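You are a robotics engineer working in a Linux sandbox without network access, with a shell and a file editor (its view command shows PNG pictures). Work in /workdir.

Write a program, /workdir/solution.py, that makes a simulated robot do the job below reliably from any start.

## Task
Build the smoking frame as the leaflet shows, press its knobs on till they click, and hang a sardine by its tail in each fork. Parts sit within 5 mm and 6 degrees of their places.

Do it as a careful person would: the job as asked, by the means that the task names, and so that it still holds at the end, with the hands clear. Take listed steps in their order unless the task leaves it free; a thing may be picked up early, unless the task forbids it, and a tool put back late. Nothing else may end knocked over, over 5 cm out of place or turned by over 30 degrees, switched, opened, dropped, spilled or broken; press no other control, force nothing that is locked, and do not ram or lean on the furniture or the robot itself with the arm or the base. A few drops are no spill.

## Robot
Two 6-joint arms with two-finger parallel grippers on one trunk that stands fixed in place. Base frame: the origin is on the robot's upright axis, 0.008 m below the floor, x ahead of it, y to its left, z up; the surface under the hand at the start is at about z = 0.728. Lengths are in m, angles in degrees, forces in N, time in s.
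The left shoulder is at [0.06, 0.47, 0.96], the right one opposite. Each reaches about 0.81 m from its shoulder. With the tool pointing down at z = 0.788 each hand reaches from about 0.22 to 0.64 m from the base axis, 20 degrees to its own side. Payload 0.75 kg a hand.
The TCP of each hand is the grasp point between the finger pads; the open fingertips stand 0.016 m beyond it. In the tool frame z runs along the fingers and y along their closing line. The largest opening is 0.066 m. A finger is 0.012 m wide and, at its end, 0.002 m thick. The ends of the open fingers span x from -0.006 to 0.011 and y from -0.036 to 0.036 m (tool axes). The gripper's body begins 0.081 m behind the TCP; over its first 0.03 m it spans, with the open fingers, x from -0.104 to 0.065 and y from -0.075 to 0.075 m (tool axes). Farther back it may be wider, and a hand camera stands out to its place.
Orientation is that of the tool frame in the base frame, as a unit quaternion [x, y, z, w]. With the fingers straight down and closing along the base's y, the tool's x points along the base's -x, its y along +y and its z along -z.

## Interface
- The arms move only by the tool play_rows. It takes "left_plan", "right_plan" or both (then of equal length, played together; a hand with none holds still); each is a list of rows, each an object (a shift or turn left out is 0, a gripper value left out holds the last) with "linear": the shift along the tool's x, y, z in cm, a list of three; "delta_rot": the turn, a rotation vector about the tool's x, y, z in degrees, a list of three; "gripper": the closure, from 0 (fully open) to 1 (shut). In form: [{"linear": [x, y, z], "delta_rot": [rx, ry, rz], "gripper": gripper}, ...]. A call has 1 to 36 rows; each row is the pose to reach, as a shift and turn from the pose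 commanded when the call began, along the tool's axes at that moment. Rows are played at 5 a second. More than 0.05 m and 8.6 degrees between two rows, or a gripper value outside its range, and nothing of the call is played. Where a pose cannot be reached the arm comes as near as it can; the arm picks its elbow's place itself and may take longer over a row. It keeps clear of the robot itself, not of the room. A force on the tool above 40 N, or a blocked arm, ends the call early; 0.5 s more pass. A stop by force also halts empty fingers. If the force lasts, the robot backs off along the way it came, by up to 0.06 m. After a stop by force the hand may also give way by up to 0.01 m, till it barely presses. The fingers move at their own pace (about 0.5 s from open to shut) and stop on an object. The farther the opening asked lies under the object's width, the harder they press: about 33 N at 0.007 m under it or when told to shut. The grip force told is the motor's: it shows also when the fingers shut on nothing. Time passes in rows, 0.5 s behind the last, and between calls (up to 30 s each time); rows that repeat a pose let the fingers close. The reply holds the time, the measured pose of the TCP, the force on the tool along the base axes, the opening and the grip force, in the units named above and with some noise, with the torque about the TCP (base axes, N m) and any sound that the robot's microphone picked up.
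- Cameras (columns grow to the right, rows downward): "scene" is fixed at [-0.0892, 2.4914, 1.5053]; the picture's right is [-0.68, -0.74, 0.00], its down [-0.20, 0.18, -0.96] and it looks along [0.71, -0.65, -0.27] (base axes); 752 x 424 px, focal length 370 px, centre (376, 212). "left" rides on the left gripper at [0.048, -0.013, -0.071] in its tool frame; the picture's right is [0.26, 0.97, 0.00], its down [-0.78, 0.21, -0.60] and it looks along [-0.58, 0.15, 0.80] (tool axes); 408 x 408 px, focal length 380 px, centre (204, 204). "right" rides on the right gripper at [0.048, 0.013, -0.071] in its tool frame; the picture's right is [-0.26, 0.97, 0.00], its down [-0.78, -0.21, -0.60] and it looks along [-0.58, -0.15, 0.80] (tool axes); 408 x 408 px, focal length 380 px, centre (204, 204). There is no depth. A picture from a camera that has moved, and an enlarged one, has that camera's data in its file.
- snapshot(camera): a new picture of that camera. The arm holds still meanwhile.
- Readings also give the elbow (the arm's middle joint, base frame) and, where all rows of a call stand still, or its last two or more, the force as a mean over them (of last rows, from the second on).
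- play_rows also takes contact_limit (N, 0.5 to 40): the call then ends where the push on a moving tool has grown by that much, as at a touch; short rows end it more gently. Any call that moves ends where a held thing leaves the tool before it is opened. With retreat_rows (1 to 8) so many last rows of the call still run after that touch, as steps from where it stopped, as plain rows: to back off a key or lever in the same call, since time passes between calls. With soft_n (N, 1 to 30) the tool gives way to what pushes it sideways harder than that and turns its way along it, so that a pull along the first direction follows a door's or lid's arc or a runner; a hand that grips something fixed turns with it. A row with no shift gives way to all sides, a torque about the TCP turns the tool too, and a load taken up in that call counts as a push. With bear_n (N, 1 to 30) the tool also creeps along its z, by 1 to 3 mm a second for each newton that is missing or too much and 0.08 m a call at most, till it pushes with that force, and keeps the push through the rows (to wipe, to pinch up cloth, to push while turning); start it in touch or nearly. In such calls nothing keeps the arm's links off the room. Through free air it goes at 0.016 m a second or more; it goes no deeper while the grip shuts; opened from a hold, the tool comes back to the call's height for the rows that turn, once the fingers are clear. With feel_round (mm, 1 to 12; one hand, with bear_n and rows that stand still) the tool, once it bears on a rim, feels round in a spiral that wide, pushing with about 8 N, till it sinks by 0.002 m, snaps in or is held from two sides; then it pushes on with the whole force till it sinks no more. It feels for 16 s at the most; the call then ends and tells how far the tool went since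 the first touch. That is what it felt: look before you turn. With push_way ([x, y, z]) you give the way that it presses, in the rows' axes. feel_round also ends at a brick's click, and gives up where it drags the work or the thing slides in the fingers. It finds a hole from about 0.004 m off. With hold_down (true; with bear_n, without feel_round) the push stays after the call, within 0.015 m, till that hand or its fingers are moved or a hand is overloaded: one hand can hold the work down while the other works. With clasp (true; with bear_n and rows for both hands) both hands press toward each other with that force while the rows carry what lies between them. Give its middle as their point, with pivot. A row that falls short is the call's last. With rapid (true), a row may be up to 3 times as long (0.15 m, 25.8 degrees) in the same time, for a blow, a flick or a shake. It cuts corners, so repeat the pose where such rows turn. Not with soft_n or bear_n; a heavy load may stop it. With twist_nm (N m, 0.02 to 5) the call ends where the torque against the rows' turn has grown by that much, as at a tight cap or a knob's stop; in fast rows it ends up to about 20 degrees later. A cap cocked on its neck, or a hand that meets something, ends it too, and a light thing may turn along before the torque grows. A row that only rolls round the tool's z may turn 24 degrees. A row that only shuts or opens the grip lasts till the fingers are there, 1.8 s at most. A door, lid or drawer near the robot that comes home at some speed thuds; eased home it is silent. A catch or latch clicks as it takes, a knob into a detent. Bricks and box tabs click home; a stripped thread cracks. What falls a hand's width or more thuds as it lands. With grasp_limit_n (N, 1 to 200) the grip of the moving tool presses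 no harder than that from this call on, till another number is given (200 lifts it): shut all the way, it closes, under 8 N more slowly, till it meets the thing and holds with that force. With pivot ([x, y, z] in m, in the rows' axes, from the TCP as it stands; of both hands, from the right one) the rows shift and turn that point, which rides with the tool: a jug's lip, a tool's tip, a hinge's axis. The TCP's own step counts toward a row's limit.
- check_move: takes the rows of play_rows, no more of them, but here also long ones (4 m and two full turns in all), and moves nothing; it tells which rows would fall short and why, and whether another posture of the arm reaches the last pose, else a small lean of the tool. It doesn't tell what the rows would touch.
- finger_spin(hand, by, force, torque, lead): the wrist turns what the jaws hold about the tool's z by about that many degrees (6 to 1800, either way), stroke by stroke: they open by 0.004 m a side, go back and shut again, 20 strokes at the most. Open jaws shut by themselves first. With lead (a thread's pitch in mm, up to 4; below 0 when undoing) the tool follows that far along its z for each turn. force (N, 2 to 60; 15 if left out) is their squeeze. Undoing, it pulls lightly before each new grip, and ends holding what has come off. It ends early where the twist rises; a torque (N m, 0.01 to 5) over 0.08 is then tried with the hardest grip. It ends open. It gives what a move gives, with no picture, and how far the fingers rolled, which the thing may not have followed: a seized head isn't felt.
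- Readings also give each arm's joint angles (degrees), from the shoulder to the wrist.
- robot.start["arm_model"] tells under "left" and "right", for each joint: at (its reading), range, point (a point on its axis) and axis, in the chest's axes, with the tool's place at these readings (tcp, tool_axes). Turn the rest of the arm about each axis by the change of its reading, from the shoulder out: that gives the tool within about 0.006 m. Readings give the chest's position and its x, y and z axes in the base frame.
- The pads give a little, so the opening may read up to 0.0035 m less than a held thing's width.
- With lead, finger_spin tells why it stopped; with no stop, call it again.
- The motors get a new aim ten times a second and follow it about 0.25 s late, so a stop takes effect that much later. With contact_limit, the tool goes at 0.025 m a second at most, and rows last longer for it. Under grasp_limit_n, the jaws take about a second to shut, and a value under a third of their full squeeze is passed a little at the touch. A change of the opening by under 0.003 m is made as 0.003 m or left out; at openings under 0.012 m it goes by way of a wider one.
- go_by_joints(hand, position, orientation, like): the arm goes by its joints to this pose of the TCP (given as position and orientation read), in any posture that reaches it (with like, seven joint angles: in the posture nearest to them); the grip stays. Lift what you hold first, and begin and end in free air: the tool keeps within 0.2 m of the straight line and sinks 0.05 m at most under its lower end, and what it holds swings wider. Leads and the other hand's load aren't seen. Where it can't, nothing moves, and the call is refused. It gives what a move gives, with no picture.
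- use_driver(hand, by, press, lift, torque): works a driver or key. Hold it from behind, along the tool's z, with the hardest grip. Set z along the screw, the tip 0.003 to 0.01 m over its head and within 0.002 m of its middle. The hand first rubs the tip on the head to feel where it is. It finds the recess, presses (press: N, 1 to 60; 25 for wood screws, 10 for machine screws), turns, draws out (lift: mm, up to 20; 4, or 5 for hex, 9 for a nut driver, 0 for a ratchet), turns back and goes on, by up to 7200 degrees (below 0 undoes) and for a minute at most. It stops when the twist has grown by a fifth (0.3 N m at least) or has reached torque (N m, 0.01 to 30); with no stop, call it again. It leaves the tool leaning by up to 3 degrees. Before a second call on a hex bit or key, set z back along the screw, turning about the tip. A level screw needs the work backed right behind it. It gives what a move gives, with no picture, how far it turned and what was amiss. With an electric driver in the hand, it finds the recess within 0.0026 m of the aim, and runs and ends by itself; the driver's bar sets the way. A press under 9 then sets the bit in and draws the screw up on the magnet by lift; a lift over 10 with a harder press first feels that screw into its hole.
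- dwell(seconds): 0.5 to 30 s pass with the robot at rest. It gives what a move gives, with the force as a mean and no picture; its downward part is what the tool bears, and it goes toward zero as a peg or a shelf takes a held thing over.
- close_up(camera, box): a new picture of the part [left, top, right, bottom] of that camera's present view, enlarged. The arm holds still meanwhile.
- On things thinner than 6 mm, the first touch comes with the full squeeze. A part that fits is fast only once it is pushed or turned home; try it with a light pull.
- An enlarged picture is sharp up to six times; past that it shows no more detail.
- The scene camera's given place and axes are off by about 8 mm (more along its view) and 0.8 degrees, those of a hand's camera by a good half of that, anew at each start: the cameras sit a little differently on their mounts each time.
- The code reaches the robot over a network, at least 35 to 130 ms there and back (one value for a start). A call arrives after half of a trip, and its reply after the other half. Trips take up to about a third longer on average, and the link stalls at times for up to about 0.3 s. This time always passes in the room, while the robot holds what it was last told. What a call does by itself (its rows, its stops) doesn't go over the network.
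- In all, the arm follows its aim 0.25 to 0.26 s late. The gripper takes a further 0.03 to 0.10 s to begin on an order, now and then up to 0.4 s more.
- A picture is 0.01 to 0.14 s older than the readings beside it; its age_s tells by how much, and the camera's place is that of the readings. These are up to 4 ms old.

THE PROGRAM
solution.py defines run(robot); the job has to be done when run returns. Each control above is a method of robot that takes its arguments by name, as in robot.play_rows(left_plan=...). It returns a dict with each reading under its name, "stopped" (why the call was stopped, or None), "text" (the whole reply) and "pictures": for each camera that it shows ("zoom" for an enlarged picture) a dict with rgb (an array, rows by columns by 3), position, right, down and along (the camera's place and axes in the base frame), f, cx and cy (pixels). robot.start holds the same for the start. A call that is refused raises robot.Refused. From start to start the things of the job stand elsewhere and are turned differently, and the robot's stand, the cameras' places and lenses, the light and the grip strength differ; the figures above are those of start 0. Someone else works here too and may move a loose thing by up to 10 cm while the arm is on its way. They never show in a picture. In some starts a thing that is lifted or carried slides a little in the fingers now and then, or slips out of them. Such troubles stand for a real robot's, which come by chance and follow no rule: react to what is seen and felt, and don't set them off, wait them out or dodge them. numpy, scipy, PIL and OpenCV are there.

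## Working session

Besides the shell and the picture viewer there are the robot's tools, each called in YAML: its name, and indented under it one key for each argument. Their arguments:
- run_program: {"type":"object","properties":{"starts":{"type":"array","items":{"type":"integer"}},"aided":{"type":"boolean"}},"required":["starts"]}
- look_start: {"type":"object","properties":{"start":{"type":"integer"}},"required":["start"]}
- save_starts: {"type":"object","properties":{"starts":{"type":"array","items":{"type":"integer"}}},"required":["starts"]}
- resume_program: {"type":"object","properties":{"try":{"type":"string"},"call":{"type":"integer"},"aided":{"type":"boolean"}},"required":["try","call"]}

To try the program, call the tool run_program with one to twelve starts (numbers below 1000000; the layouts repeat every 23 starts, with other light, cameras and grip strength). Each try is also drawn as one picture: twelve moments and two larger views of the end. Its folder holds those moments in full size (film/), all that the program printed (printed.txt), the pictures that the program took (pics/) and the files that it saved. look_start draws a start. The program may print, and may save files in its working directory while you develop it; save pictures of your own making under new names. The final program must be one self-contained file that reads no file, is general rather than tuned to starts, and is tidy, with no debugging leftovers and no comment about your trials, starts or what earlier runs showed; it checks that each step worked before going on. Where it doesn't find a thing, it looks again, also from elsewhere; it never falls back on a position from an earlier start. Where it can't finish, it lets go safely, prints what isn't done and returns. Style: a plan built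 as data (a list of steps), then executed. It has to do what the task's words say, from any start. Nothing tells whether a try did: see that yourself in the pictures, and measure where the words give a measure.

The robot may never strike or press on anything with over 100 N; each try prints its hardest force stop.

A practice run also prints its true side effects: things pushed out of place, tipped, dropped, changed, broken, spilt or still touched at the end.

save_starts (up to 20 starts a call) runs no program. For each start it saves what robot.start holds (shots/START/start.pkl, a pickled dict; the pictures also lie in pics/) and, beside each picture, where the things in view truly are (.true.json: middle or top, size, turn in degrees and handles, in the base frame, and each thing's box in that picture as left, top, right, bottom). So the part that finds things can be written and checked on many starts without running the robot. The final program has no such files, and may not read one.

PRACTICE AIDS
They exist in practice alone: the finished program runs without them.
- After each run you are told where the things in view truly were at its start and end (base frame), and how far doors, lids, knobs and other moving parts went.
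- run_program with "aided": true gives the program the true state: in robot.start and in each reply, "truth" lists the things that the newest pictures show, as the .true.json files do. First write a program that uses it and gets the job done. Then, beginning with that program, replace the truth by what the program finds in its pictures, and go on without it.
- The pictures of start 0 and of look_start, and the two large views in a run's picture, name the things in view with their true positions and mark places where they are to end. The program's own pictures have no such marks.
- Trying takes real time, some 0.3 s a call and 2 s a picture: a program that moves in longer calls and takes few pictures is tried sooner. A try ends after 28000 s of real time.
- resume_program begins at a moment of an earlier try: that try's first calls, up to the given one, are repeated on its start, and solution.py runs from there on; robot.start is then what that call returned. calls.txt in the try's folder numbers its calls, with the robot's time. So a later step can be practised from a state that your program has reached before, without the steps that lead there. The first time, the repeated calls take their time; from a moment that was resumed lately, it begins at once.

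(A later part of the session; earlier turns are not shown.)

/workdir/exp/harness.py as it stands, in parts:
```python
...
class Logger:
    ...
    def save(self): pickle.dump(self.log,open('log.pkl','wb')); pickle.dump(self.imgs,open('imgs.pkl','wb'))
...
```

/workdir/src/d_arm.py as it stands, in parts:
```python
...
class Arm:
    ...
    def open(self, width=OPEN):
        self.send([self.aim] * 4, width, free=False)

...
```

```bash
cd /workdir && wc -l src/*; cat src/j_work.py
```

```text
   206 src/a_geom.py
   368 src/b_vision.py
   329 src/c_parts.py
   379 src/d_arm.py
   184 src/e_room.py
   342 src/f_survey.py
   235 src/g_eyes.py
   274 src/h_steps.py
   391 src/i_plan.py
   419 src/j_work.py
  3127 total


# ---------------------------------------------------------------------------
# Doing the steps
# ---------------------------------------------------------------------------

class Job:
    TRIES = 14
    LOOKS = (0.5, 0), (0.44, 0.3), (0.36, 0.8)   # for each look, the score that counts as seen and how much wider it is

    def __init__(self, robot):
        self.eyes = Finder(robot)
        self.room = self.eyes.room
        self.planner = Planner(self.room)
        self.frame = Frame()
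        self.lost = []
        self.errand, self.fumbles = None, 0   # the choice by which the held thing was taken, and how often it was offered up

    def reach(self, choice):
        """Bring the fingers to a thing, after a last look at it; returns the tool's pose there."""
        arm, thing, grip = choice.arm, choice.thing, choice.grip
        self.eyes.park(self.room.other(arm))
        self.eyes.travel(arm, choice.pick.postures[0])
        built_in = thing in self.frame.whole()
        start, local = (inv(thing.pose) @ arm.kin.forward(q) for q in choice.pick.postures[:2])
        fit = self.eyes.measure([arm.snapshot()], thing, pose((thing.pose @ local)[:3, 3]), (3, 3, 0.7, 0, 0, 1.5), keep=built_in)
        if norm(fit.x[:3]) > (10 if built_in else 7) * MM:
            raise Lost(thing) if built_in or fit.score < 0.6 else Trouble("it lies elsewhere")
        tool = arm.kin.within_reach(fit.pose @ local)
        near, arm.way_out = between(tool, fit.pose @ start, 1 / 3), [fit.pose @ start]
        arm.line(near, grip=grip.opening)
        arm.settle(near, frame=tool[:3, :3])
        arm.line(tool, step=0.005)
        arm.settle(tool, (1.5, 1, 1), (1.5, 1.5, 1.5), frame=tool[:3, :3], tries=2)
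        if (held_up := (arm.tool - tool)[2, 3]) > 2.8 * MM:
            tool = shifted(tool, (held_up + 0.5 * MM) * EZ)
            arm.line(tool, free=False)
        return tool

    def gather(self, arm, grip, tool):
        """Narrow the fingers on a sardine by stages, while their tips come down to where it lies."""
        widths = np.linspace(grip.opening, grip.width + 5 * MM, 4)
        for wider, width in zip(widths, [*widths[1:], widths[-1]]):
            sink = min(self.room.headroom(tool, wider), self.room.headroom(tool, width), 12 * MM) + (-MM if wider > width else MM)
            arm.line(shifted(tool, -sink * EZ), grip=width, free=False, grasp_limit_n=SARDINE.squeeze)

    def slide(self, choice, parts):
        """Draw some joined parts over the table."""
        arm, grip = choice.arm, choice.grip
        print('  slide', arm.side, choice.thing.kind.name, round(choice.cost, 1), (grip.tool[:3, 3] / MM).round(), np.arcsin(grip.tool[2, :2]) / DEG, (choice.pick.postures[1] / DEG).round(), 'call', self.eyes.robot.n)  # DEBUG
        tool = self.reach(choice)
        if choice.thing.kind is SARDINE:
            self.gather(arm, grip, tool)
        self.lost.append(parts[0])
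        arm.shut(choice.thing.kind.squeeze)
        before = arm.tool
        if arm.width > 0.4 * grip.width - MM:
            arm.haul([before @ T for T in choice.pick.way])
        change = flat_pose(*arm.tool[:2, 3], 0, yaw_of(arm.tool @ inv(before))) @ flat_pose(*-before[:2, 3], 0, 0)
        for part in parts:
            part.pose = change @ part.pose
        print('  slid', parts[0].pose[:3, 3], yaw_of(parts[0].pose) / DEG)  # DEBUG
        arm.way_out = [arm.tool @ BACK_OFF]
        arm.open(grip.opening)
        arm.withdraw()

    def stirred(self, thing):
        """What may move when a thing is pushed."""
        return [board for board in self.room.all(BOARD) if norm(board.middle - thing.middle) < 0.3] + [thing]

    def push(self, choice, force):
        """Move a thing over the table with the fingertips, which bear down with this force meanwhile."""
        arm, thing = choice.arm, choice.thing
        print('  slide PUSH', arm.side, thing.kind.name, round(choice.cost, 1), (choice.grip.tool[:3, 3] / MM).round(), (choice.pick.postures[1] / DEG).round(), 'call', self.eyes.robot.n)  # DEBUG
        tool = self.reach(choice)
        self.lost += self.stirred(thing)
        arm.stroke([tool @ T for T in choice.pick.way], FINGERTIP, force)
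        thing.pose = shifted(thing.pose, (arm.tool - tool)[:3, 3] * (1, 1, 0))
        arm.way_out = [shifted(arm.tool, 0.05 * EZ)]
        arm.withdraw()

    def draw(self, choice):
        """Slide a loose thing as planned, or as a closer look at it suggests."""
        if self.eyes.inspect(choice.thing) < 0.42:
            raise Lost(choice.thing)
        choice = self.planner.draw_nearer([choice.thing]) or choice
        if choice.grip.width:
            self.slide(choice, [choice.thing])
        else:
            self.push(choice, 4)

    def tidy(self, step):
        """Push back a board that a sardine took along."""
        if step.tries < 5 and (choice := cheapest(map(self.planner.shove, self.room.all(BOARD)))):
            self.push(choice, 0)
        else:
            step.done = True

    def take(self, choice):
        """Grip a thing and lift it."""
        arm, thing = choice.arm, choice.thing
        tool = self.reach(choice)
        arm.held, thing.grip, self.errand, self.fumbles = thing, choice.grip, choice, 0
        arm.shut(thing.kind.squeeze)
        arm.check_hold()
        arm.line(*lifted(tool))
        arm.way_out = []

    def rake(self, thing):
        """Draw a thing nearer with a post, and put the post back; False if that can't be done."""
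        choice = self.planner.rake(thing)
        if choice:
            arm = choice.arm
            print('  slide RAKE', arm.side, thing.kind.name, round(choice.cost, 1), [T[:3, 3].round(3) for T in choice.put.way], 'call', self.eyes.robot.n)  # DEBUG
            self.take(choice)
            self.eyes.travel(arm, choice.put.postures[0])
            self.lost += self.stirred(thing)
            arm.line(*choice.put.way, step=0.005, free=False)
            thing.pose = shifted(thing.pose, (choice.put.way[-1] - choice.put.way[0])[:3, 3] / 2)
            self.set_down(arm, choice.pick)
        return bool(choice)

    def clear(self, step):
        """Lay aside a thing that bars the base's way, or that the posts would bar the way to."""
        if arm := self.room.holder():
            self.set_down(arm, self.planner.aside(self.errand, self.frame) or self.errand.pick)
        things = self.planner.hemmed_in(self.frame) if step.tries < 11 else []
        remote = [thing for thing in things if thing.kind is TROUGH or self.room.remoteness(thing.home[:3, 3]) > 0.765]
        holds = (cheapest(self.planner.holds(thing)) for thing in things)
        if hold := next((hold for hold in holds if hold and self.planner.aside(hold, self.frame)), None):
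            self.take(hold)
        elif drag := self.planner.draw_nearer(remote):
            self.draw(drag)
        elif not any(map(self.rake, remote)):
            step.done = True

    def loose(self, kind):
        return [thing for thing in self.room.all(kind) if thing not in self.frame.whole()]

    def awkward(self, steps, choice):
        """Whether the frame should stand elsewhere for these steps, while it can still be slid."""
        if steps[0].kind is POST:
            return self.frame.end_on()
        if steps[0].kind is BAR and not self.frame.faces_away():
            return not choice or choice.cost > 6
        return not self.frame.parts(SARDINE) and not all(any(cost < 6.5 for cost, _, _ in self.planner.puts(step)) for step in steps)

    def fetch(self, step):
        """Take up a thing for the step or, where the hands don't reach, slide it or the frame nearer."""
        planner, frame = self.planner, self.frame
        steps = [other for other in frame.steps if other.kind is step.kind and not other.thing]
        things = self.loose(step.kind)
        if not things:
            self.eyes.complete()
            raise Missing(f"no {step.kind.name} was at hand")
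        astray = [thing for thing in things if step.beside(thing)]
        things, light = astray or things, astray + self.loose(KNOB)
        pairs = planner.match(steps, things)
        handiest, _, choice = next((pair for pair in pairs if pair[2] or pair[0].urgent()), pairs[0])
        step.x, handiest.x = handiest.x, step.x
        if step.tries < 5 and self.awkward(steps, choice) and (drag := planner.bring_round(frame)):
            self.slide(drag, frame.whole())
            return
        if not choice:
            choice = planner.roundabout(step, [thing for _, thing, _ in pairs], math.inf)
        elif choice.put.cost > 4 + 2 * step.tries:
            choice = planner.roundabout(step, [choice.thing], choice.put.cost - 2) or choice
        if choice:
            self.take(choice)
        elif drag := planner.draw_nearer(things):
            self.draw(drag)
        elif not frame.parts(SARDINE) and (drag := planner.bring_round(frame, light)):
            self.lost += light
            self.slide(drag, frame.whole())
        else:
            raise Trouble("no hand can bring it")

    def compare(self, watcher, step, thing, expected, sigma):
        """Measure a thing against its place; expected() tells its likely pose and the frame of sigma."""
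        used = []
        for least, widening in self.LOOKS:
            spots = [spot + widening * (spot - spot.mean(0)) for spot in step.spots(thing)]
            pictures = self.eyes.photograph(watcher, [thing] + step.mates(), spots, step.rises, used)
            measure = functools.partial(self.eyes.measure, pictures, least=least)
            used += pictures
            try:
                step.sight_place(measure)
                thing.pose, frame = expected()
                return measure(thing, frame, sigma)
            except Lost as lost:
                missing = lost.thing
        raise Lost(missing)

    def observe(self, arm, step):
        """Let the other hand's camera find how the held thing stands to its place."""
        arm.check_hold()
        thing = arm.held
        thing.pose = arm.tool @ inv(thing.grip.tool)
        self.compare(self.room.other(arm), step, thing, lambda: (thing.pose, arm.tool @ offset(z=10)), step.slip)
        thing.grip = thing.grip._replace(tool=inv(thing.pose) @ arm.tool)

    @staticmethod
    def feel_toward(arm, start, end):
        """Go on in short stages; False if something stands in the way."""
        stages = math.ceil(gap(start, end)[0] / 0.011)
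        for k in range(stages):
            goal = between(start, end, (k + 1) / stages)
            arm.line(goal, step=0.0025, free=False)
            lag = (goal - arm.tool)[:3, 3] @ unit((end - start)[:3, 3])
            print('   lag', round(lag / MM, 1), ((goal - arm.tool)[:3, 3] / MM).round(1), arm.force)  # DEBUG
            if lag > 5 * MM:
                return False
        return True

    def put(self, arm, step, option):
        """Bring the held thing into its place."""
        thing, way = arm.held, option.way
        tools = functools.partial(step.tools, thing=thing)
        self.eyes.travel(arm, option.postures[0])
        arm.bound_for = option.postures
        self.observe(arm, step)
        if np.any(vec(*gap(arm.tool, tools(way.path)[0])) > (15 * MM, 10 * DEG)):
            raise Trouble("it has shifted in the hand")
        entry = tools(way.entry)
        if entry:
            for tool in entry + tools(way.core)[:1]:
                arm.line(tool)
                arm.way_out.insert(0, tool)
            self.observe(arm, step)
        for _ in range(4):
            hover, gate, end = tools(way.core)
            distance, angle = gap(arm.tool, hover)
            print('  hover off', round(distance / MM, 1), round(angle / DEG, 1))  # DEBUG
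            if distance < 8 * MM and angle < 6 * DEG:
                arm.way_out = [gate, hover] + entry[::-1]
                arm.line(hover, gate, step=0.004)
                arm.settle(gate, step.slack, step.twist_slack, apply(inv(thing.grip.tool), vec(*step.tip) * MM), step.place()[:3, :3])
                if self.feel_toward(arm, gate, end):
                    self.observe(arm, step)
                    if step.met(thing, way.core[-1]):
                        break
                arm.line(gate, free=False)
            arm.line(hover)
            arm.way_out = entry[::-1]
            self.observe(arm, step)
        else:
            raise Trouble("it does not go in")
        if way.close:
            arm.line(*tools(way.close), step=0.003, turn=2 * DEG, free=False)

    def let_go(self, arm):
        thing = arm.held
        thing.pose = arm.tool @ inv(thing.grip.tool)
        arm.open(thing.grip.opening)
        arm.held, arm.bound_for, arm.way_out = None, [], [arm.tool @ BACK_OFF]
        arm.withdraw()

    def set_down(self, arm, option):
        """Lay the held thing on the mat."""
        tool = option.way @ arm.held.grip.tool
        self.eyes.travel(arm, option.postures[-1])
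        arm.way_out = lifted(tool)
        arm.line(lifted(tool)[0], shifted(tool, 11 * MM * EZ))
        self.feel_toward(arm, shifted(tool, 11 * MM * EZ), shifted(tool, MM * EZ))
        self.let_go(arm)

    def confirm(self, step):
        """Look whether a thing that was let go sits in its place."""
        thing = step.thing

        def expected():
            seat = step.seat(thing)
            return seat, pose(apply(seat, vec(*step.tip) * MM), step.place()[:3, :3])
        try:
            miss = self.compare(step.watcher, step, thing, expected, step.play).x[:6] / np.repeat((MM, DEG), 3)
        except Lost as lost:
            if lost.thing is not thing:
                raise
            self.eyes.relocate(thing)
            step.thing = None
            raise Trouble("it has fallen") from None
        print('  sits', miss.round(1))  # DEBUG
        if np.any(np.abs(miss) > step.allowed):
            step.thing = None
            raise Trouble("it sits askew")
        if step.kind is SARDINE and miss[1] < -5:
            if step.redone < 3 and (choice := self.planner.regrip(step)):
                step.redone, step.watcher = step.redone + 1, self.room.other(choice.arm)
                self.hang_deeper(choice)
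                return
            thing.pose = step.seat(thing)
        step.done = True

    def hang_deeper(self, choice):
        """Grip a sardine that hangs far out on its fork again and carry it inward."""
        arm, sardine = choice.arm, choice.thing
        tool = self.reach(choice)
        arm.held, sardine.grip = sardine, choice.grip
        with contextlib.suppress(Trouble):
            arm.shut(SARDINE.squeeze)
            arm.line(*(shifted(tool, by) for by in choice.pick.way), step=0.003, free=False)
        self.let_go(arm)
        self.frame.reopen(Review)

    def attempt(self, step):
        """Take up a thing for the step and put it in its place or, if that hand can't, hand it over."""
        if not self.room.holder():
            self.fetch(step)
        arm = self.room.holder()
        if not arm:
            return
        thing, step.watcher = arm.held, self.room.other(arm)
        self.eyes.park(step.watcher)
        option = self.errand.put and self.planner.putting(arm, step)(thing.grip)
        print('  put', step.x, arm.side, option and (round(option.cost, 1), (option.postures[-2] / DEG).round()), 'call', self.eyes.robot.n)  # DEBUG
        self.fumbles += 1
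        if option and self.fumbles % 3:
            self.put(arm, step, option)
            step.thing = thing
            self.let_go(arm)
            self.frame.reopen(Review)
        else:
            relay = self.planner.relay(step, [self.errand._replace(grip=thing.grip)])
            self.set_down(arm, relay[1] if relay else self.errand.pick)

    def bring(self, step):
        if not step.thing:
            self.attempt(step)
        if step.thing:
            self.confirm(step)

    def press(self, step):
        """Press a knob on with the fingertips till it clicks; one that keeps bearing far more than that takes is home already."""
        choice = self.planner.pressing(self.frame.part(KNOB, step.x))
        arm, point = choice.arm, apply(inv(choice.grip.tool), (KNOB_HEIGHT + 6) * MM * EZ)
        print('  press', arm.side, round(choice.cost, 1), (choice.pick.postures[1] / DEG).round())  # DEBUG
        arm.hear(*Arm.CLICKS)
        above = self.reach(choice)
        arm.way_out.insert(0, above)
        touching = shifted(above, -8 * MM * EZ)
        arm.line(touching, step=0.003, free=False)
        step.firm += arm.press(touching, point) > 28
        arm.withdraw()
        if not arm.hear(*Arm.CLICKS):
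            if step.firm < 3:
                raise Trouble("it did not click")
            print(f"{step}: no click was heard, but it gives way no further")
        step.done, step.firm = True, 0

    def review(self, step):
        """Have each sardine looked at once more, since hanging one may upset another."""
        self.frame.reopen(HangSardine)
        step.done = True

    def recover(self, step):
        """Draw the hands back into free air, and find again what has moved or fallen, unless it may have fallen into its place."""
        for arm in self.room.arms:
            arm.bound_for = []
            if (thing := arm.held) and not arm.holds():
                self.let_go(arm)
                self.lost.append(thing)
            arm.withdraw()
        while self.lost:
            thing = self.lost[0]
            if thing in self.frame.whole():
                group = self.frame.group([self.frame.base] + self.frame.parts(TROUGH))
                group.members = self.frame.whole()
                self.eyes.relocate(group)
                self.frame.move(group.pose, group.members)
            elif not any(arm.held is thing for arm in self.room.arms):
                if not step.beside(thing):
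                    self.eyes.relocate(thing)
                if step.beside(thing):
                    step.thing, step.watcher = thing, step.watcher or self.room.arms[0]
            self.lost = [other for other in self.lost if other is not thing]

    def build(self):
        self.frame.base = self.eyes.survey()
        while self.frame.open_steps():
            step = self.frame.open_steps()[0]
            if step.tries >= self.TRIES:
                raise Trouble(f"{step} keeps failing")
            self.planner.whim = 0.7 * max(step.tries - 1, 0)
            step.tries += 0.5
            print(step, 'try', step.tries, 'call', self.eyes.robot.n)  # DEBUG
            try:
                self.recover(step)
                getattr(self, step.action)(step)
            except Trouble as trouble:
                print(f"{step}: {trouble}")
                step.tries += self.TRIES / 3 if isinstance(trouble, Missing) else 0.5
                if isinstance(trouble, Lost):
                    self.lost.append(trouble.thing.members[0])
            if step.done:
                step.tries = 0
            if not self.room.holder() and any([arm.hear("pop") for arm in self.room.arms]):
                print("A knob has come loose")
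                self.frame.reopen(SetKnob, PressKnob)

    def clear_hands(self):
        """Put back what is still held, and take both hands away."""
        for arm in sorted(self.room.arms, key=lambda arm: bool(arm.held)):
            with contextlib.suppress(Trouble):
                arm.withdraw()
                if arm.held:
                    self.set_down(arm, self.errand.pick)
            with contextlib.suppress(Trouble):
                self.eyes.park(arm)


def run(robot):
    job = Job(robot)
    try:
        job.build()
    except Exception as trouble:   # whatever went wrong, the hands still have to let go safely
        print(f"Giving up: {trouble!r}")
    job.clear_hands()
    for step in job.frame.open_steps():
        print(f"Not done: {step}")
```

run_program:
  starts: [510007,510008,510009,510010,510011,510012]

```text
start 510007: the program ran to its end; ended at 2232 s after 971 calls; force stops 0; side effects: none; picture: runs/072_start510007/film.png
truly, at the start (base frame, m): frame base middle [0.565, 0.269, 0.746], turned 77.0 degrees; frame post middle [0.343, 0.637, 0.745], turned -6.0 degrees; drip trough middle [0.426, 0.393, 0.739], turned -96.0 degrees; frame post middle [0.319, -0.063, 0.745], turned 178.0 degrees; drip trough middle [0.416, 0.181, 0.739], turned -93.0 degrees; fork bar middle [0.333, 0.293, 0.747], turned -93.0 degrees; brined sardine middle [0.482, 0.618, 0.746], turned 92.0 degrees; brined sardine middle [0.554, 0.666, 0.746], turned -92.0 degrees; brined sardine middle [0.614, 0.616, 0.746], turned 90.0 degrees; brined sardine middle [0.509, -0.124, 0.746], turned -75.0 degrees; brined sardine middle [0.574, -0.11, 0.746], turned -80.0 degrees; brined sardine middle [0.654, -0.126, 0.746], turned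 105.0 degrees; lock knob middle [0.403, 0.625, 0.743], turned -82.0 degrees; lock knob middle [0.386, -0.005, 0.743], turned -88.0 degrees; post cradle middle [0.318, -0.051, 0.736], turned -92.0 degrees; post cradle middle [0.341, 0.625, 0.736], turned -96.0 degrees
truly, at the end (base frame, m): frame base middle [0.565, 0.269, 0.746], turned 77.0 degrees; frame post middle [0.577, 0.461, 0.853], turned -172.0 degrees; drip trough middle [0.557, 0.182, 0.747], turned 77.0 degrees; frame post middle [0.492, 0.09, 0.853], turned 67.0 degrees; drip trough middle [0.593, 0.349, 0.747], turned 77.0 degrees; fork bar middle [0.558, 0.27, 0.95], turned 77.0 degrees; brined sardine middle [0.58, 0.414, 0.882], turned 165.0 degrees; brined sardine middle [0.541, 0.244, 0.882], turned 163.0 degrees; brined sardine middle [0.515, 0.131, 0.882], turned 167.0 degrees; brined sardine middle [0.535, 0.186, 0.882], turned 92.0 degrees; brined sardine middle [0.56, 0.299, 0.882], turned 12.0 degrees; brined sardine middle [0.57, 0.356, 0.882], turned 123.0 degrees; lock knob middle [0.578, 0.46, 0.969], turned -171.0 degrees; lock knob middle [0.494, 0.09, 0.969], turned -110.0 degrees
the trough at +86 mm along the frame: the trough is not in the left hand

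start 510008: the program ran to its end; ended at 1840 s after 812 calls; force stops 0; side effects: none; picture: runs/072_start510008/film.png
truly, at the start (base frame, m): frame base middle [0.524, -0.001, 0.73], turned -87.0 degrees; frame post middle [0.261, 0.377, 0.729], turned 7.0 degrees; drip trough middle [0.396, 0.124, 0.723], turned -100.0 degrees; frame post middle [0.311, -0.386, 0.729], turned -170.0 degrees; drip trough middle [0.41, -0.116, 0.723], turned -82.0 degrees; fork bar middle [0.293, -0.003, 0.731], turned -88.0 degrees; brined sardine middle [0.422, 0.333, 0.731], turned 98.0 degrees; brined sardine middle [0.488, 0.338, 0.731], turned 93.0 degrees; brined sardine middle [0.554, 0.344, 0.731], turned 96.0 degrees; brined sardine middle [0.497, -0.391, 0.731], turned -73.0 degrees; brined sardine middle [0.561, -0.375, 0.731], turned -78.0 degrees; brined sardine middle [0.716, -0.386, 0.725], turned -14.0 degrees; lock knob middle [0.335, 0.302, 0.727], turned -68.0 degrees; lock knob middle [0.37, -0.285, 0.727], turned -151.0 degrees; bar rest middle [0.314, -0.002, 0.718], turned -88.0 degrees; post cradle middle [0.308, -0.374, 0.72], turned -80.0 degrees
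truly, at the end (base frame, m): frame base middle [0.49, -0.001, 0.73], turned -97.0 degrees; frame post middle [0.543, 0.184, 0.837], turned 131.0 degrees; drip trough middle [0.489, 0.085, 0.731], turned -97.0 degrees; frame post middle [0.497, -0.193, 0.837], turned 8.0 degrees; drip trough middle [0.471, -0.084, 0.731], turned -97.0 degrees; fork bar middle [0.496, -0.002, 0.935], turned -97.0 degrees; brined sardine middle [0.51, 0.026, 0.866], turned -23.0 degrees; brined sardine middle [0.517, 0.083, 0.866], turned 7.0 degrees; brined sardine middle [0.524, 0.14, 0.866], turned 10.0 degrees; brined sardine middle [0.49, -0.147, 0.866], turned -8.0 degrees; brined sardine middle [0.501, -0.032, 0.866], turned 0.0 degrees; brined sardine middle [0.494, -0.09, 0.866], turned 13.0 degrees

start 510009: the program ran to its end; ended at 1767 s after 767 calls; force stops 0; side effects: none; picture: runs/072_start510009/film.png
truly, at the start (base frame, m): frame base middle [0.48, -0.091, 0.737], turned -83.0 degrees; frame post middle [0.225, 0.276, 0.737], turned 4.0 degrees; drip trough middle [0.344, 0.064, 0.731], turned -87.0 degrees; frame post middle [0.263, -0.458, 0.737], turned -171.0 degrees; drip trough middle [0.359, -0.203, 0.731], turned -90.0 degrees; fork bar middle [0.253, -0.084, 0.739], turned -89.0 degrees; brined sardine middle [0.408, 0.281, 0.738], turned 101.0 degrees; brined sardine middle [0.474, 0.29, 0.738], turned 96.0 degrees; brined sardine middle [0.539, 0.299, 0.738], turned 99.0 degrees; brined sardine middle [0.436, -0.515, 0.738], turned 119.0 degrees; brined sardine middle [0.495, -0.466, 0.738], turned -75.0 degrees; brined sardine middle [0.559, -0.446, 0.738], turned -72.0 degrees; bar rest middle [0.273, -0.083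, 0.726], turned -89.0 degrees; brining board middle [0.495, -0.464, 0.724], turned -73.0 degrees; post cradle middle [0.26, -0.446, 0.728], turned -81.0 degrees; post cradle middle [0.225, 0.264, 0.728], turned -87.0 degrees
truly, at the end (base frame, m): frame base middle [0.48, -0.091, 0.737], turned -83.0 degrees; frame post middle [0.488, 0.102, 0.845], turned 127.0 degrees; drip trough middle [0.459, -0.005, 0.739], turned -83.0 degrees; drip trough middle [0.479, -0.176, 0.739], turned -83.0 degrees; fork bar middle [0.486, -0.09, 0.942], turned -83.0 degrees; brined sardine middle [0.489, -0.06, 0.874], turned -148.0 degrees; brined sardine middle [0.48, 0.055, 0.873], turned -149.0 degrees; brined sardine middle [0.487, -0.003, 0.873], turned 164.0 degrees; brined sardine middle [0.507, -0.175, 0.873], turned 164.0 degrees; brined sardine middle [0.499, -0.118, 0.874], turned -156.0 degrees; brined sardine middle [0.514, -0.233, 0.873], turned -150.0 degrees; lock knob middle [0.53, -0.276, 0.961], turned -32.0 degrees

start 510010: the program ran to its end; ended at 1739 s after 757 calls; force stops 0; side effects: none; picture: runs/072_start510010/film.png
truly, at the start (base frame, m): frame base middle [0.522, -0.005, 0.732], turned -88.0 degrees; frame post middle [0.289, 0.348, 0.732], turned 3.0 degrees; drip trough middle [0.392, 0.119, 0.726], turned -85.0 degrees; frame post middle [0.246, -0.324, 0.732], turned 175.0 degrees; drip trough middle [0.381, -0.161, 0.726], turned -104.0 degrees; fork bar middle [0.276, 0.009, 0.733], turned -92.0 degrees; brined sardine middle [0.44, 0.395, 0.733], turned 86.0 degrees; brined sardine middle [0.496, 0.336, 0.733], turned 82.0 degrees; brined sardine middle [0.582, 0.352, 0.733], turned 78.0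 degrees; brined sardine middle [0.44, -0.377, 0.733], turned -93.0 degrees; brined sardine middle [0.506, -0.384, 0.733], turned -98.0 degrees; brined sardine middle [0.571, -0.391, 0.733], turned -95.0 degrees; lock knob middle [0.352, 0.3, 0.729], turned -108.0 degrees; lock knob middle [0.366, -0.342, 0.729], turned -121.0 degrees; brining board middle [0.506, -0.383, 0.719], turned -96.0 degrees; post cradle middle [0.246, -0.311, 0.723], turned -95.0 degrees
truly, at the end (base frame, m): frame base middle [0.488, -0.005, 0.732], turned -98.0 degrees; frame post middle [0.545, 0.178, 0.839], turned 173.0 degrees; drip trough middle [0.49, 0.082, 0.734], turned -98.0 degrees; drip trough middle [0.467, -0.089, 0.734], turned -98.0 degrees; fork bar middle [0.494, -0.006, 0.937], turned -98.0 degrees; brined sardine middle [0.517, 0.078, 0.868], turned 130.0 degrees; brined sardine middle [0.505, 0.022, 0.869], turned -160.0 degrees; brined sardine middle [0.525, 0.136, 0.868], turned 142.0 degrees; brined sardine middle [0.499, -0.036, 0.868], turned 159.0 degrees; brined sardine middle [0.485, -0.151, 0.868], turned 154.0 degrees; brined sardine middle [0.493, -0.094, 0.868], turned -147.0 degrees; lock knob middle [0.543, 0.179, 0.956], turned -46.0 degrees; lock knob middle [0.49, -0.197, 0.956], turned -15.0 degrees

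start 510011: the program ran to its end; ended at 2182 s after 960 calls; force stops 0; side effects: none; picture: runs/072_start510011/film.png
truly, at the start (base frame, m): frame base middle [0.627, -0.083, 0.741], turned -88.0 degrees; frame post middle [0.399, 0.301, 0.741], turned -13.0 degrees; drip trough middle [0.508, 0.024, 0.735], turned -99.0 degrees; frame post middle [0.324, -0.412, 0.741], turned -176.0 degrees; drip trough middle [0.448, -0.165, 0.735], turned -99.0 degrees; fork bar middle [0.374, -0.058, 0.743], turned -96.0 degrees; brined sardine middle [0.577, 0.291, 0.742], turned 87.0 degrees; brined sardine middle [0.643, 0.284, 0.742], turned 82.0 degrees; brined sardine middle [0.708, 0.277, 0.742], turned 85.0 degrees; brined sardine middle [0.538, -0.431, 0.742], turned -93.0 degrees; brined sardine middle [0.604, -0.438, 0.742], turned -98.0 degrees; brined sardine middle [0.715, -0.519, 0.737], turned -140.0 degrees; lock knob middle [0.493, 0.166, 0.738], turned -59.0 degrees; lock knob middle [0.451, -0.393, 0.738], turned -70.0 degrees; bar rest middle [0.394, -0.06, 0.73], turned -96.0 degrees; post cradle middle [0.322, -0.399, 0.732], turned -86.0 degrees
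truly, at the end (base frame, m): frame base middle [0.582, -0.081, 0.741], turned -101.0 degrees; drip trough middle [0.588, 0.006, 0.743], turned -101.0 degrees; frame post middle [0.575, -0.274, 0.849], turned -12.0 degrees; drip trough middle [0.555, -0.164, 0.743], turned -102.0 degrees; fork bar middle [0.589, -0.082, 0.946], turned -101.0 degrees; brined sardine middle [0.625, 0.058, 0.878], turned 0.0 degrees; brined sardine middle [0.61, 0.002, 0.878], turned -17.0 degrees; brined sardine middle [0.6, -0.055, 0.878], turned -7.0 degrees; brined sardine middle [0.577, -0.169, 0.878], turned 29.0 degrees; brined sardine middle [0.587, -0.112, 0.878], turned -4.0 degrees; brined sardine middle [0.566, -0.226, 0.878], turned -18.0 degrees; lock knob middle [0.648, 0.099, 0.965], turned -32.0 degrees; lock knob middle [0.573, -0.273, 0.965], turned -8.0 degrees

start 510012: the program ran to its end; ended at 1903 s after 870 calls; force stops 0; side effects: none; picture: runs/072_start510012/film.png
truly, at the start (base frame, m): frame base middle [0.562, -0.064, 0.745], turned -87.0 degrees; frame post middle [0.303, 0.278, 0.744], turned 6.0 degrees; drip trough middle [0.44, 0.019, 0.738], turned -93.0 degrees; frame post middle [0.327, -0.433, 0.744], turned -179.0 degrees; drip trough middle [0.441, -0.196, 0.738], turned 78.0 degrees; fork bar middle [0.339, -0.063, 0.746], turned -89.0 degrees; brined sardine middle [0.498, 0.284, 0.745], turned 91.0 degrees; brined sardine middle [0.564, 0.281, 0.745], turned 86.0 degrees; brined sardine middle [0.63, 0.279, 0.745], turned 89.0 degrees; brined sardine middle [0.56, -0.449, 0.745], turned -71.0 degrees; brined sardine middle [0.623, -0.43, 0.745], turned -76.0 degrees; brined sardine middle [0.738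, -0.359, 0.74], turned -144.0 degrees; lock knob middle [0.427, 0.192, 0.742], turned -37.0 degrees; lock knob middle [0.437, -0.341, 0.742], turned -107.0 degrees; post cradle middle [0.326, -0.42, 0.735], turned -89.0 degrees; brining board middle [0.623, -0.429, 0.731], turned -74.0 degrees
truly, at the end (base frame, m): frame base middle [0.562, -0.064, 0.745], turned -87.0 degrees; frame post middle [0.582, 0.127, 0.852], turned 164.0 degrees; drip trough middle [0.546, 0.022, 0.746], turned -87.0 degrees; frame post middle [0.602, -0.252, 0.852], turned 3.0 degrees; drip trough middle [0.555, -0.151, 0.746], turned 93.0 degrees; fork bar middle [0.568, -0.064, 0.949], turned -87.0 degrees; brined sardine middle [0.577, -0.035, 0.88], turned 17.0 degrees; brined sardine middle [0.571, 0.081, 0.88], turned 4.0 degrees; brined sardine middle [0.574, 0.023, 0.88], turned -15.0 degrees; brined sardine middle [0.581, -0.151, 0.881], turned 36.0 degrees; brined sardine middle [0.586, -0.208, 0.88], turned -14.0 degrees; brined sardine middle [0.577, -0.093, 0.881], turned 20.0 degrees; lock knob middle [0.601, -0.252, 0.968], turned -177.0 degrees
```

View /workdir/runs/072_start510007/film.png

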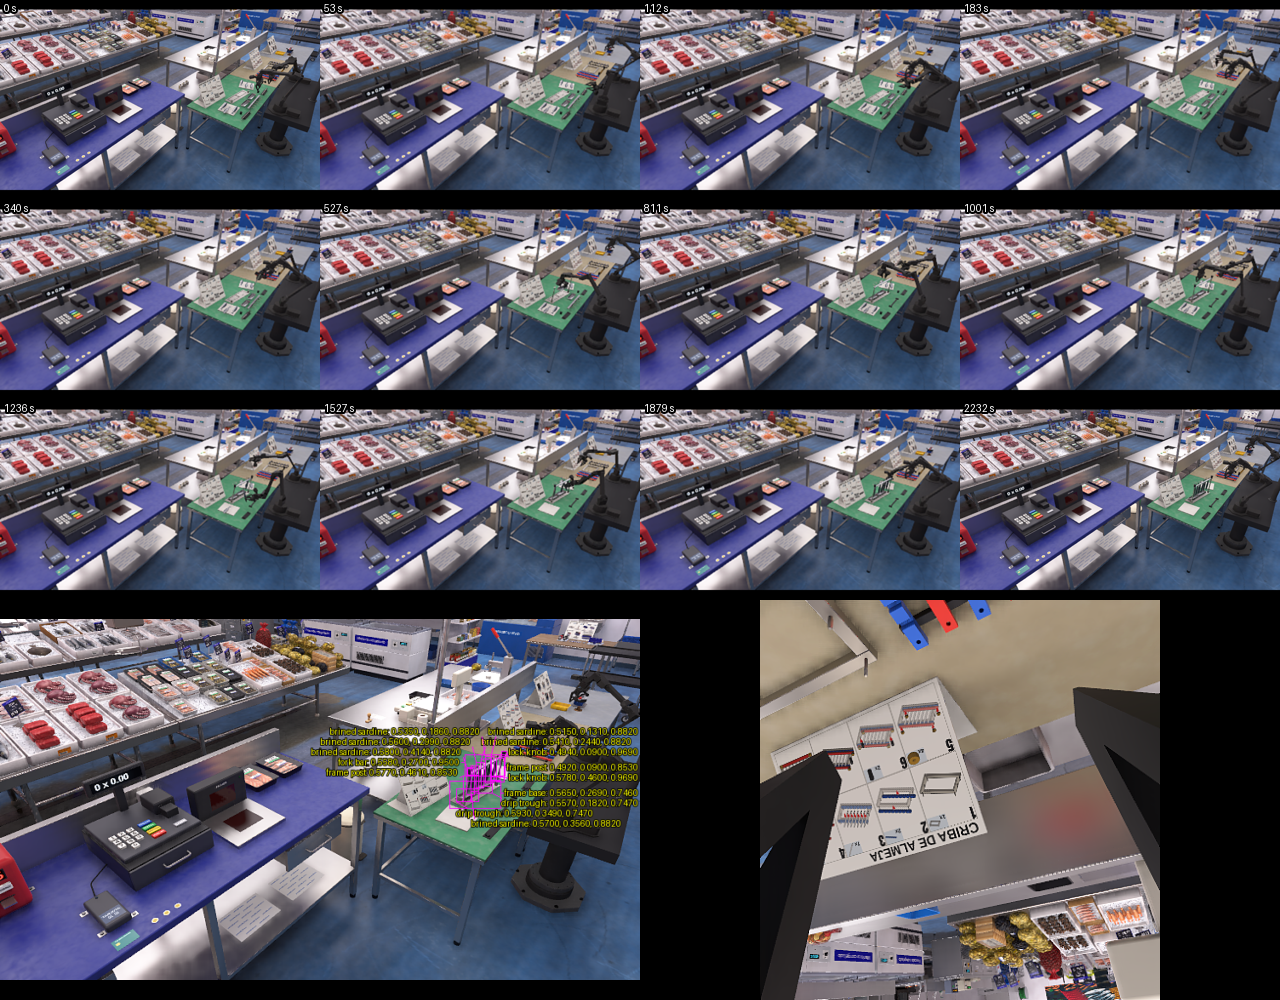

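View /workdir/runs/072_start510008/film.png

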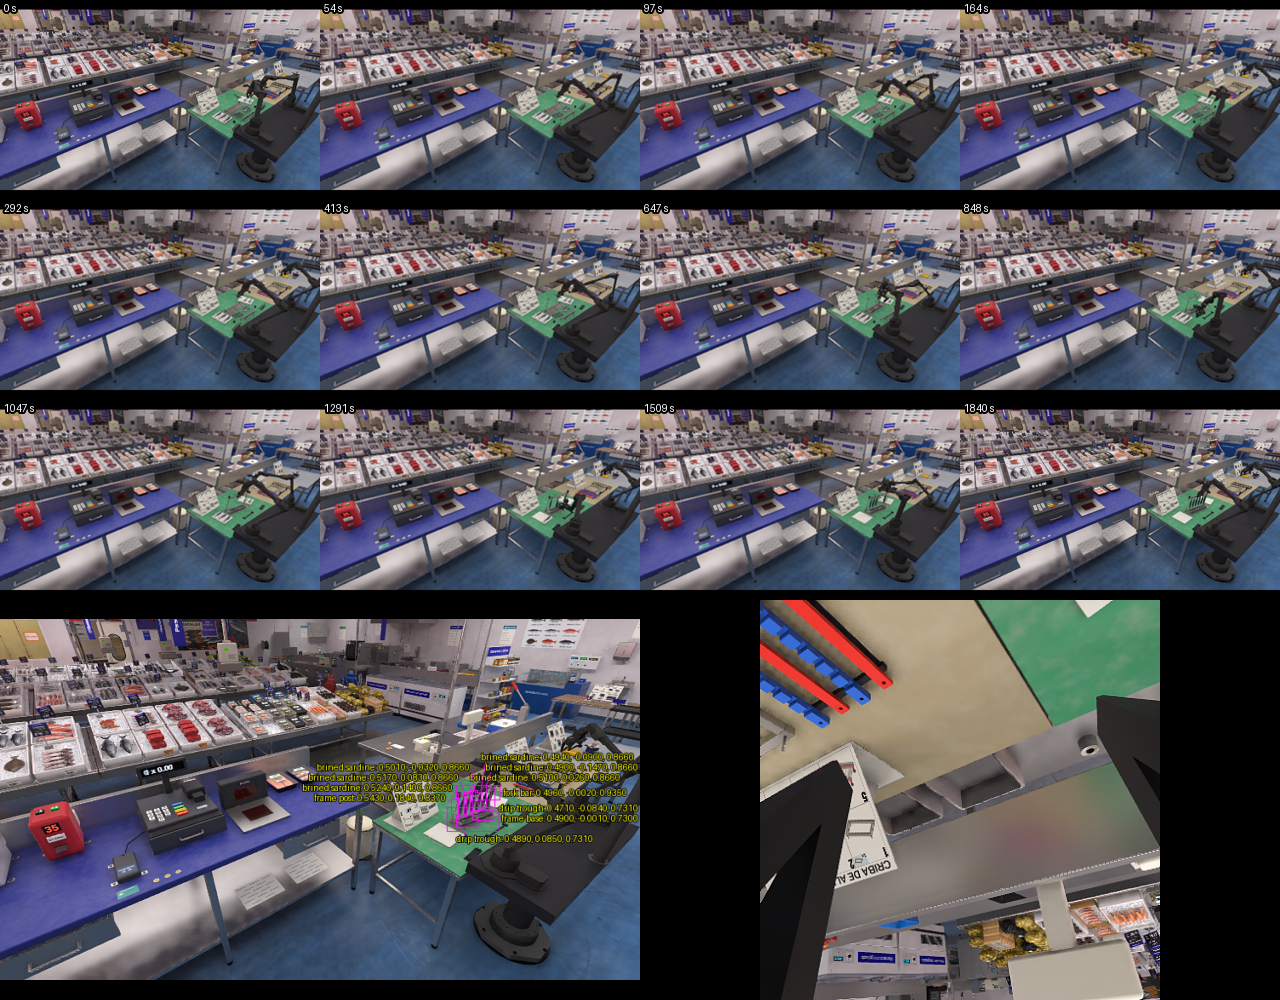

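```bash
cd /workdir && for d in runs/072_*; do echo $d; cat $d/printed.txt; ls $d; ls $d/film | tr '\n' ' '; grep -ci "click" $d/calls.txt; done 2>&1 | tail -60; df -h . | tail -1
```

```text
runs/072_start510007
the trough at +86 mm along the frame: the trough is not in the left hand
calls.txt
film
film.png
pics
printed.txt
solution.py
00_0s.png 01_53s.png 02_112s.png 03_183s.png 04_340s.png 05_527s.png 06_811s.png 07_1001s.png 08_1236s.png 09_1527s.png 10_1879s.png 11_2232s.png 0
runs/072_start510008
calls.txt
film
film.png
pics
printed.txt
solution.py
00_0s.png 01_54s.png 02_97s.png 03_164s.png 04_292s.png 05_413s.png 06_647s.png 07_848s.png 08_1047s.png 09_1291s.png 10_1509s.png 11_1840s.png 0
runs/072_start510009
calls.txt
film
film.png
pics
printed.txt
solution.py
00_0s.png 01_53s.png 02_95s.png 03_153s.png 04_230s.png 05_411s.png 06_579s.png 07_854s.png 08_999s.png 09_1242s.png 10_1456s.png 11_1767s.png 0
runs/072_start510010
calls.txt
film
film.png
pics
printed.txt
solution.py
00_0s.png 01_40s.png 02_110s.png 03_173s.png 04_255s.png 05_398s.png 06_617s.png 07_865s.png 08_1067s.png 09_1255s.png 10_1550s.png 11_1739s.png 0
runs/072_start510011
calls.txt
film
film.png
pics
printed.txt
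solution.py
00_0s.png 01_59s.png 02_109s.png 03_197s.png 04_345s.png 05_530s.png 06_737s.png 07_1007s.png 08_1253s.png 09_1549s.png 10_1811s.png 11_2182s.png 0
runs/072_start510012
calls.txt
film
film.png
pics
printed.txt
solution.py
00_0s.png 01_61s.png 02_103s.png 03_179s.png 04_293s.png 05_437s.png 06_679s.png 07_885s.png 08_1101s.png 09_1366s.png 10_1599s.png 11_1903s.png 0
/dev/vda        252G   16G   66G  20% /
```

```bash
cd /workdir && ls runs/072_start510008/pics | tail -8; cat > exp/last.py <<'EOF'
import sys, glob
from PIL import Image
run = sys.argv[1]; n = int(sys.argv[2]) if len(sys.argv) > 2 else 6
ds = sorted(glob.glob(f'runs/{run}_*'))
W = 260
im = Image.new('RGB', (W*n, W*len(ds)))
for r, d in enumerate(ds):
    ps = sorted((p for p in glob.glob(d+'/pics/*') if p.endswith(('png','jpg'))), key=lambda p: int(p.split('/')[-1].split('_')[0]))
    ps = ps[-2*n:][::2]
    for c, p in enumerate(ps):
        im.paste(Image.open(p).convert('RGB').resize((W, W)), (c*W, r*W))
im.save('my/last.png')
EOF
python3 exp/last.py 072 2>&1 | tail
```

```text
869_zoom.json
869_zoom.png
870_zoom.json
870_zoom.png
872_zoom.json
872_zoom.png
873_zoom.json
873_zoom.png
```

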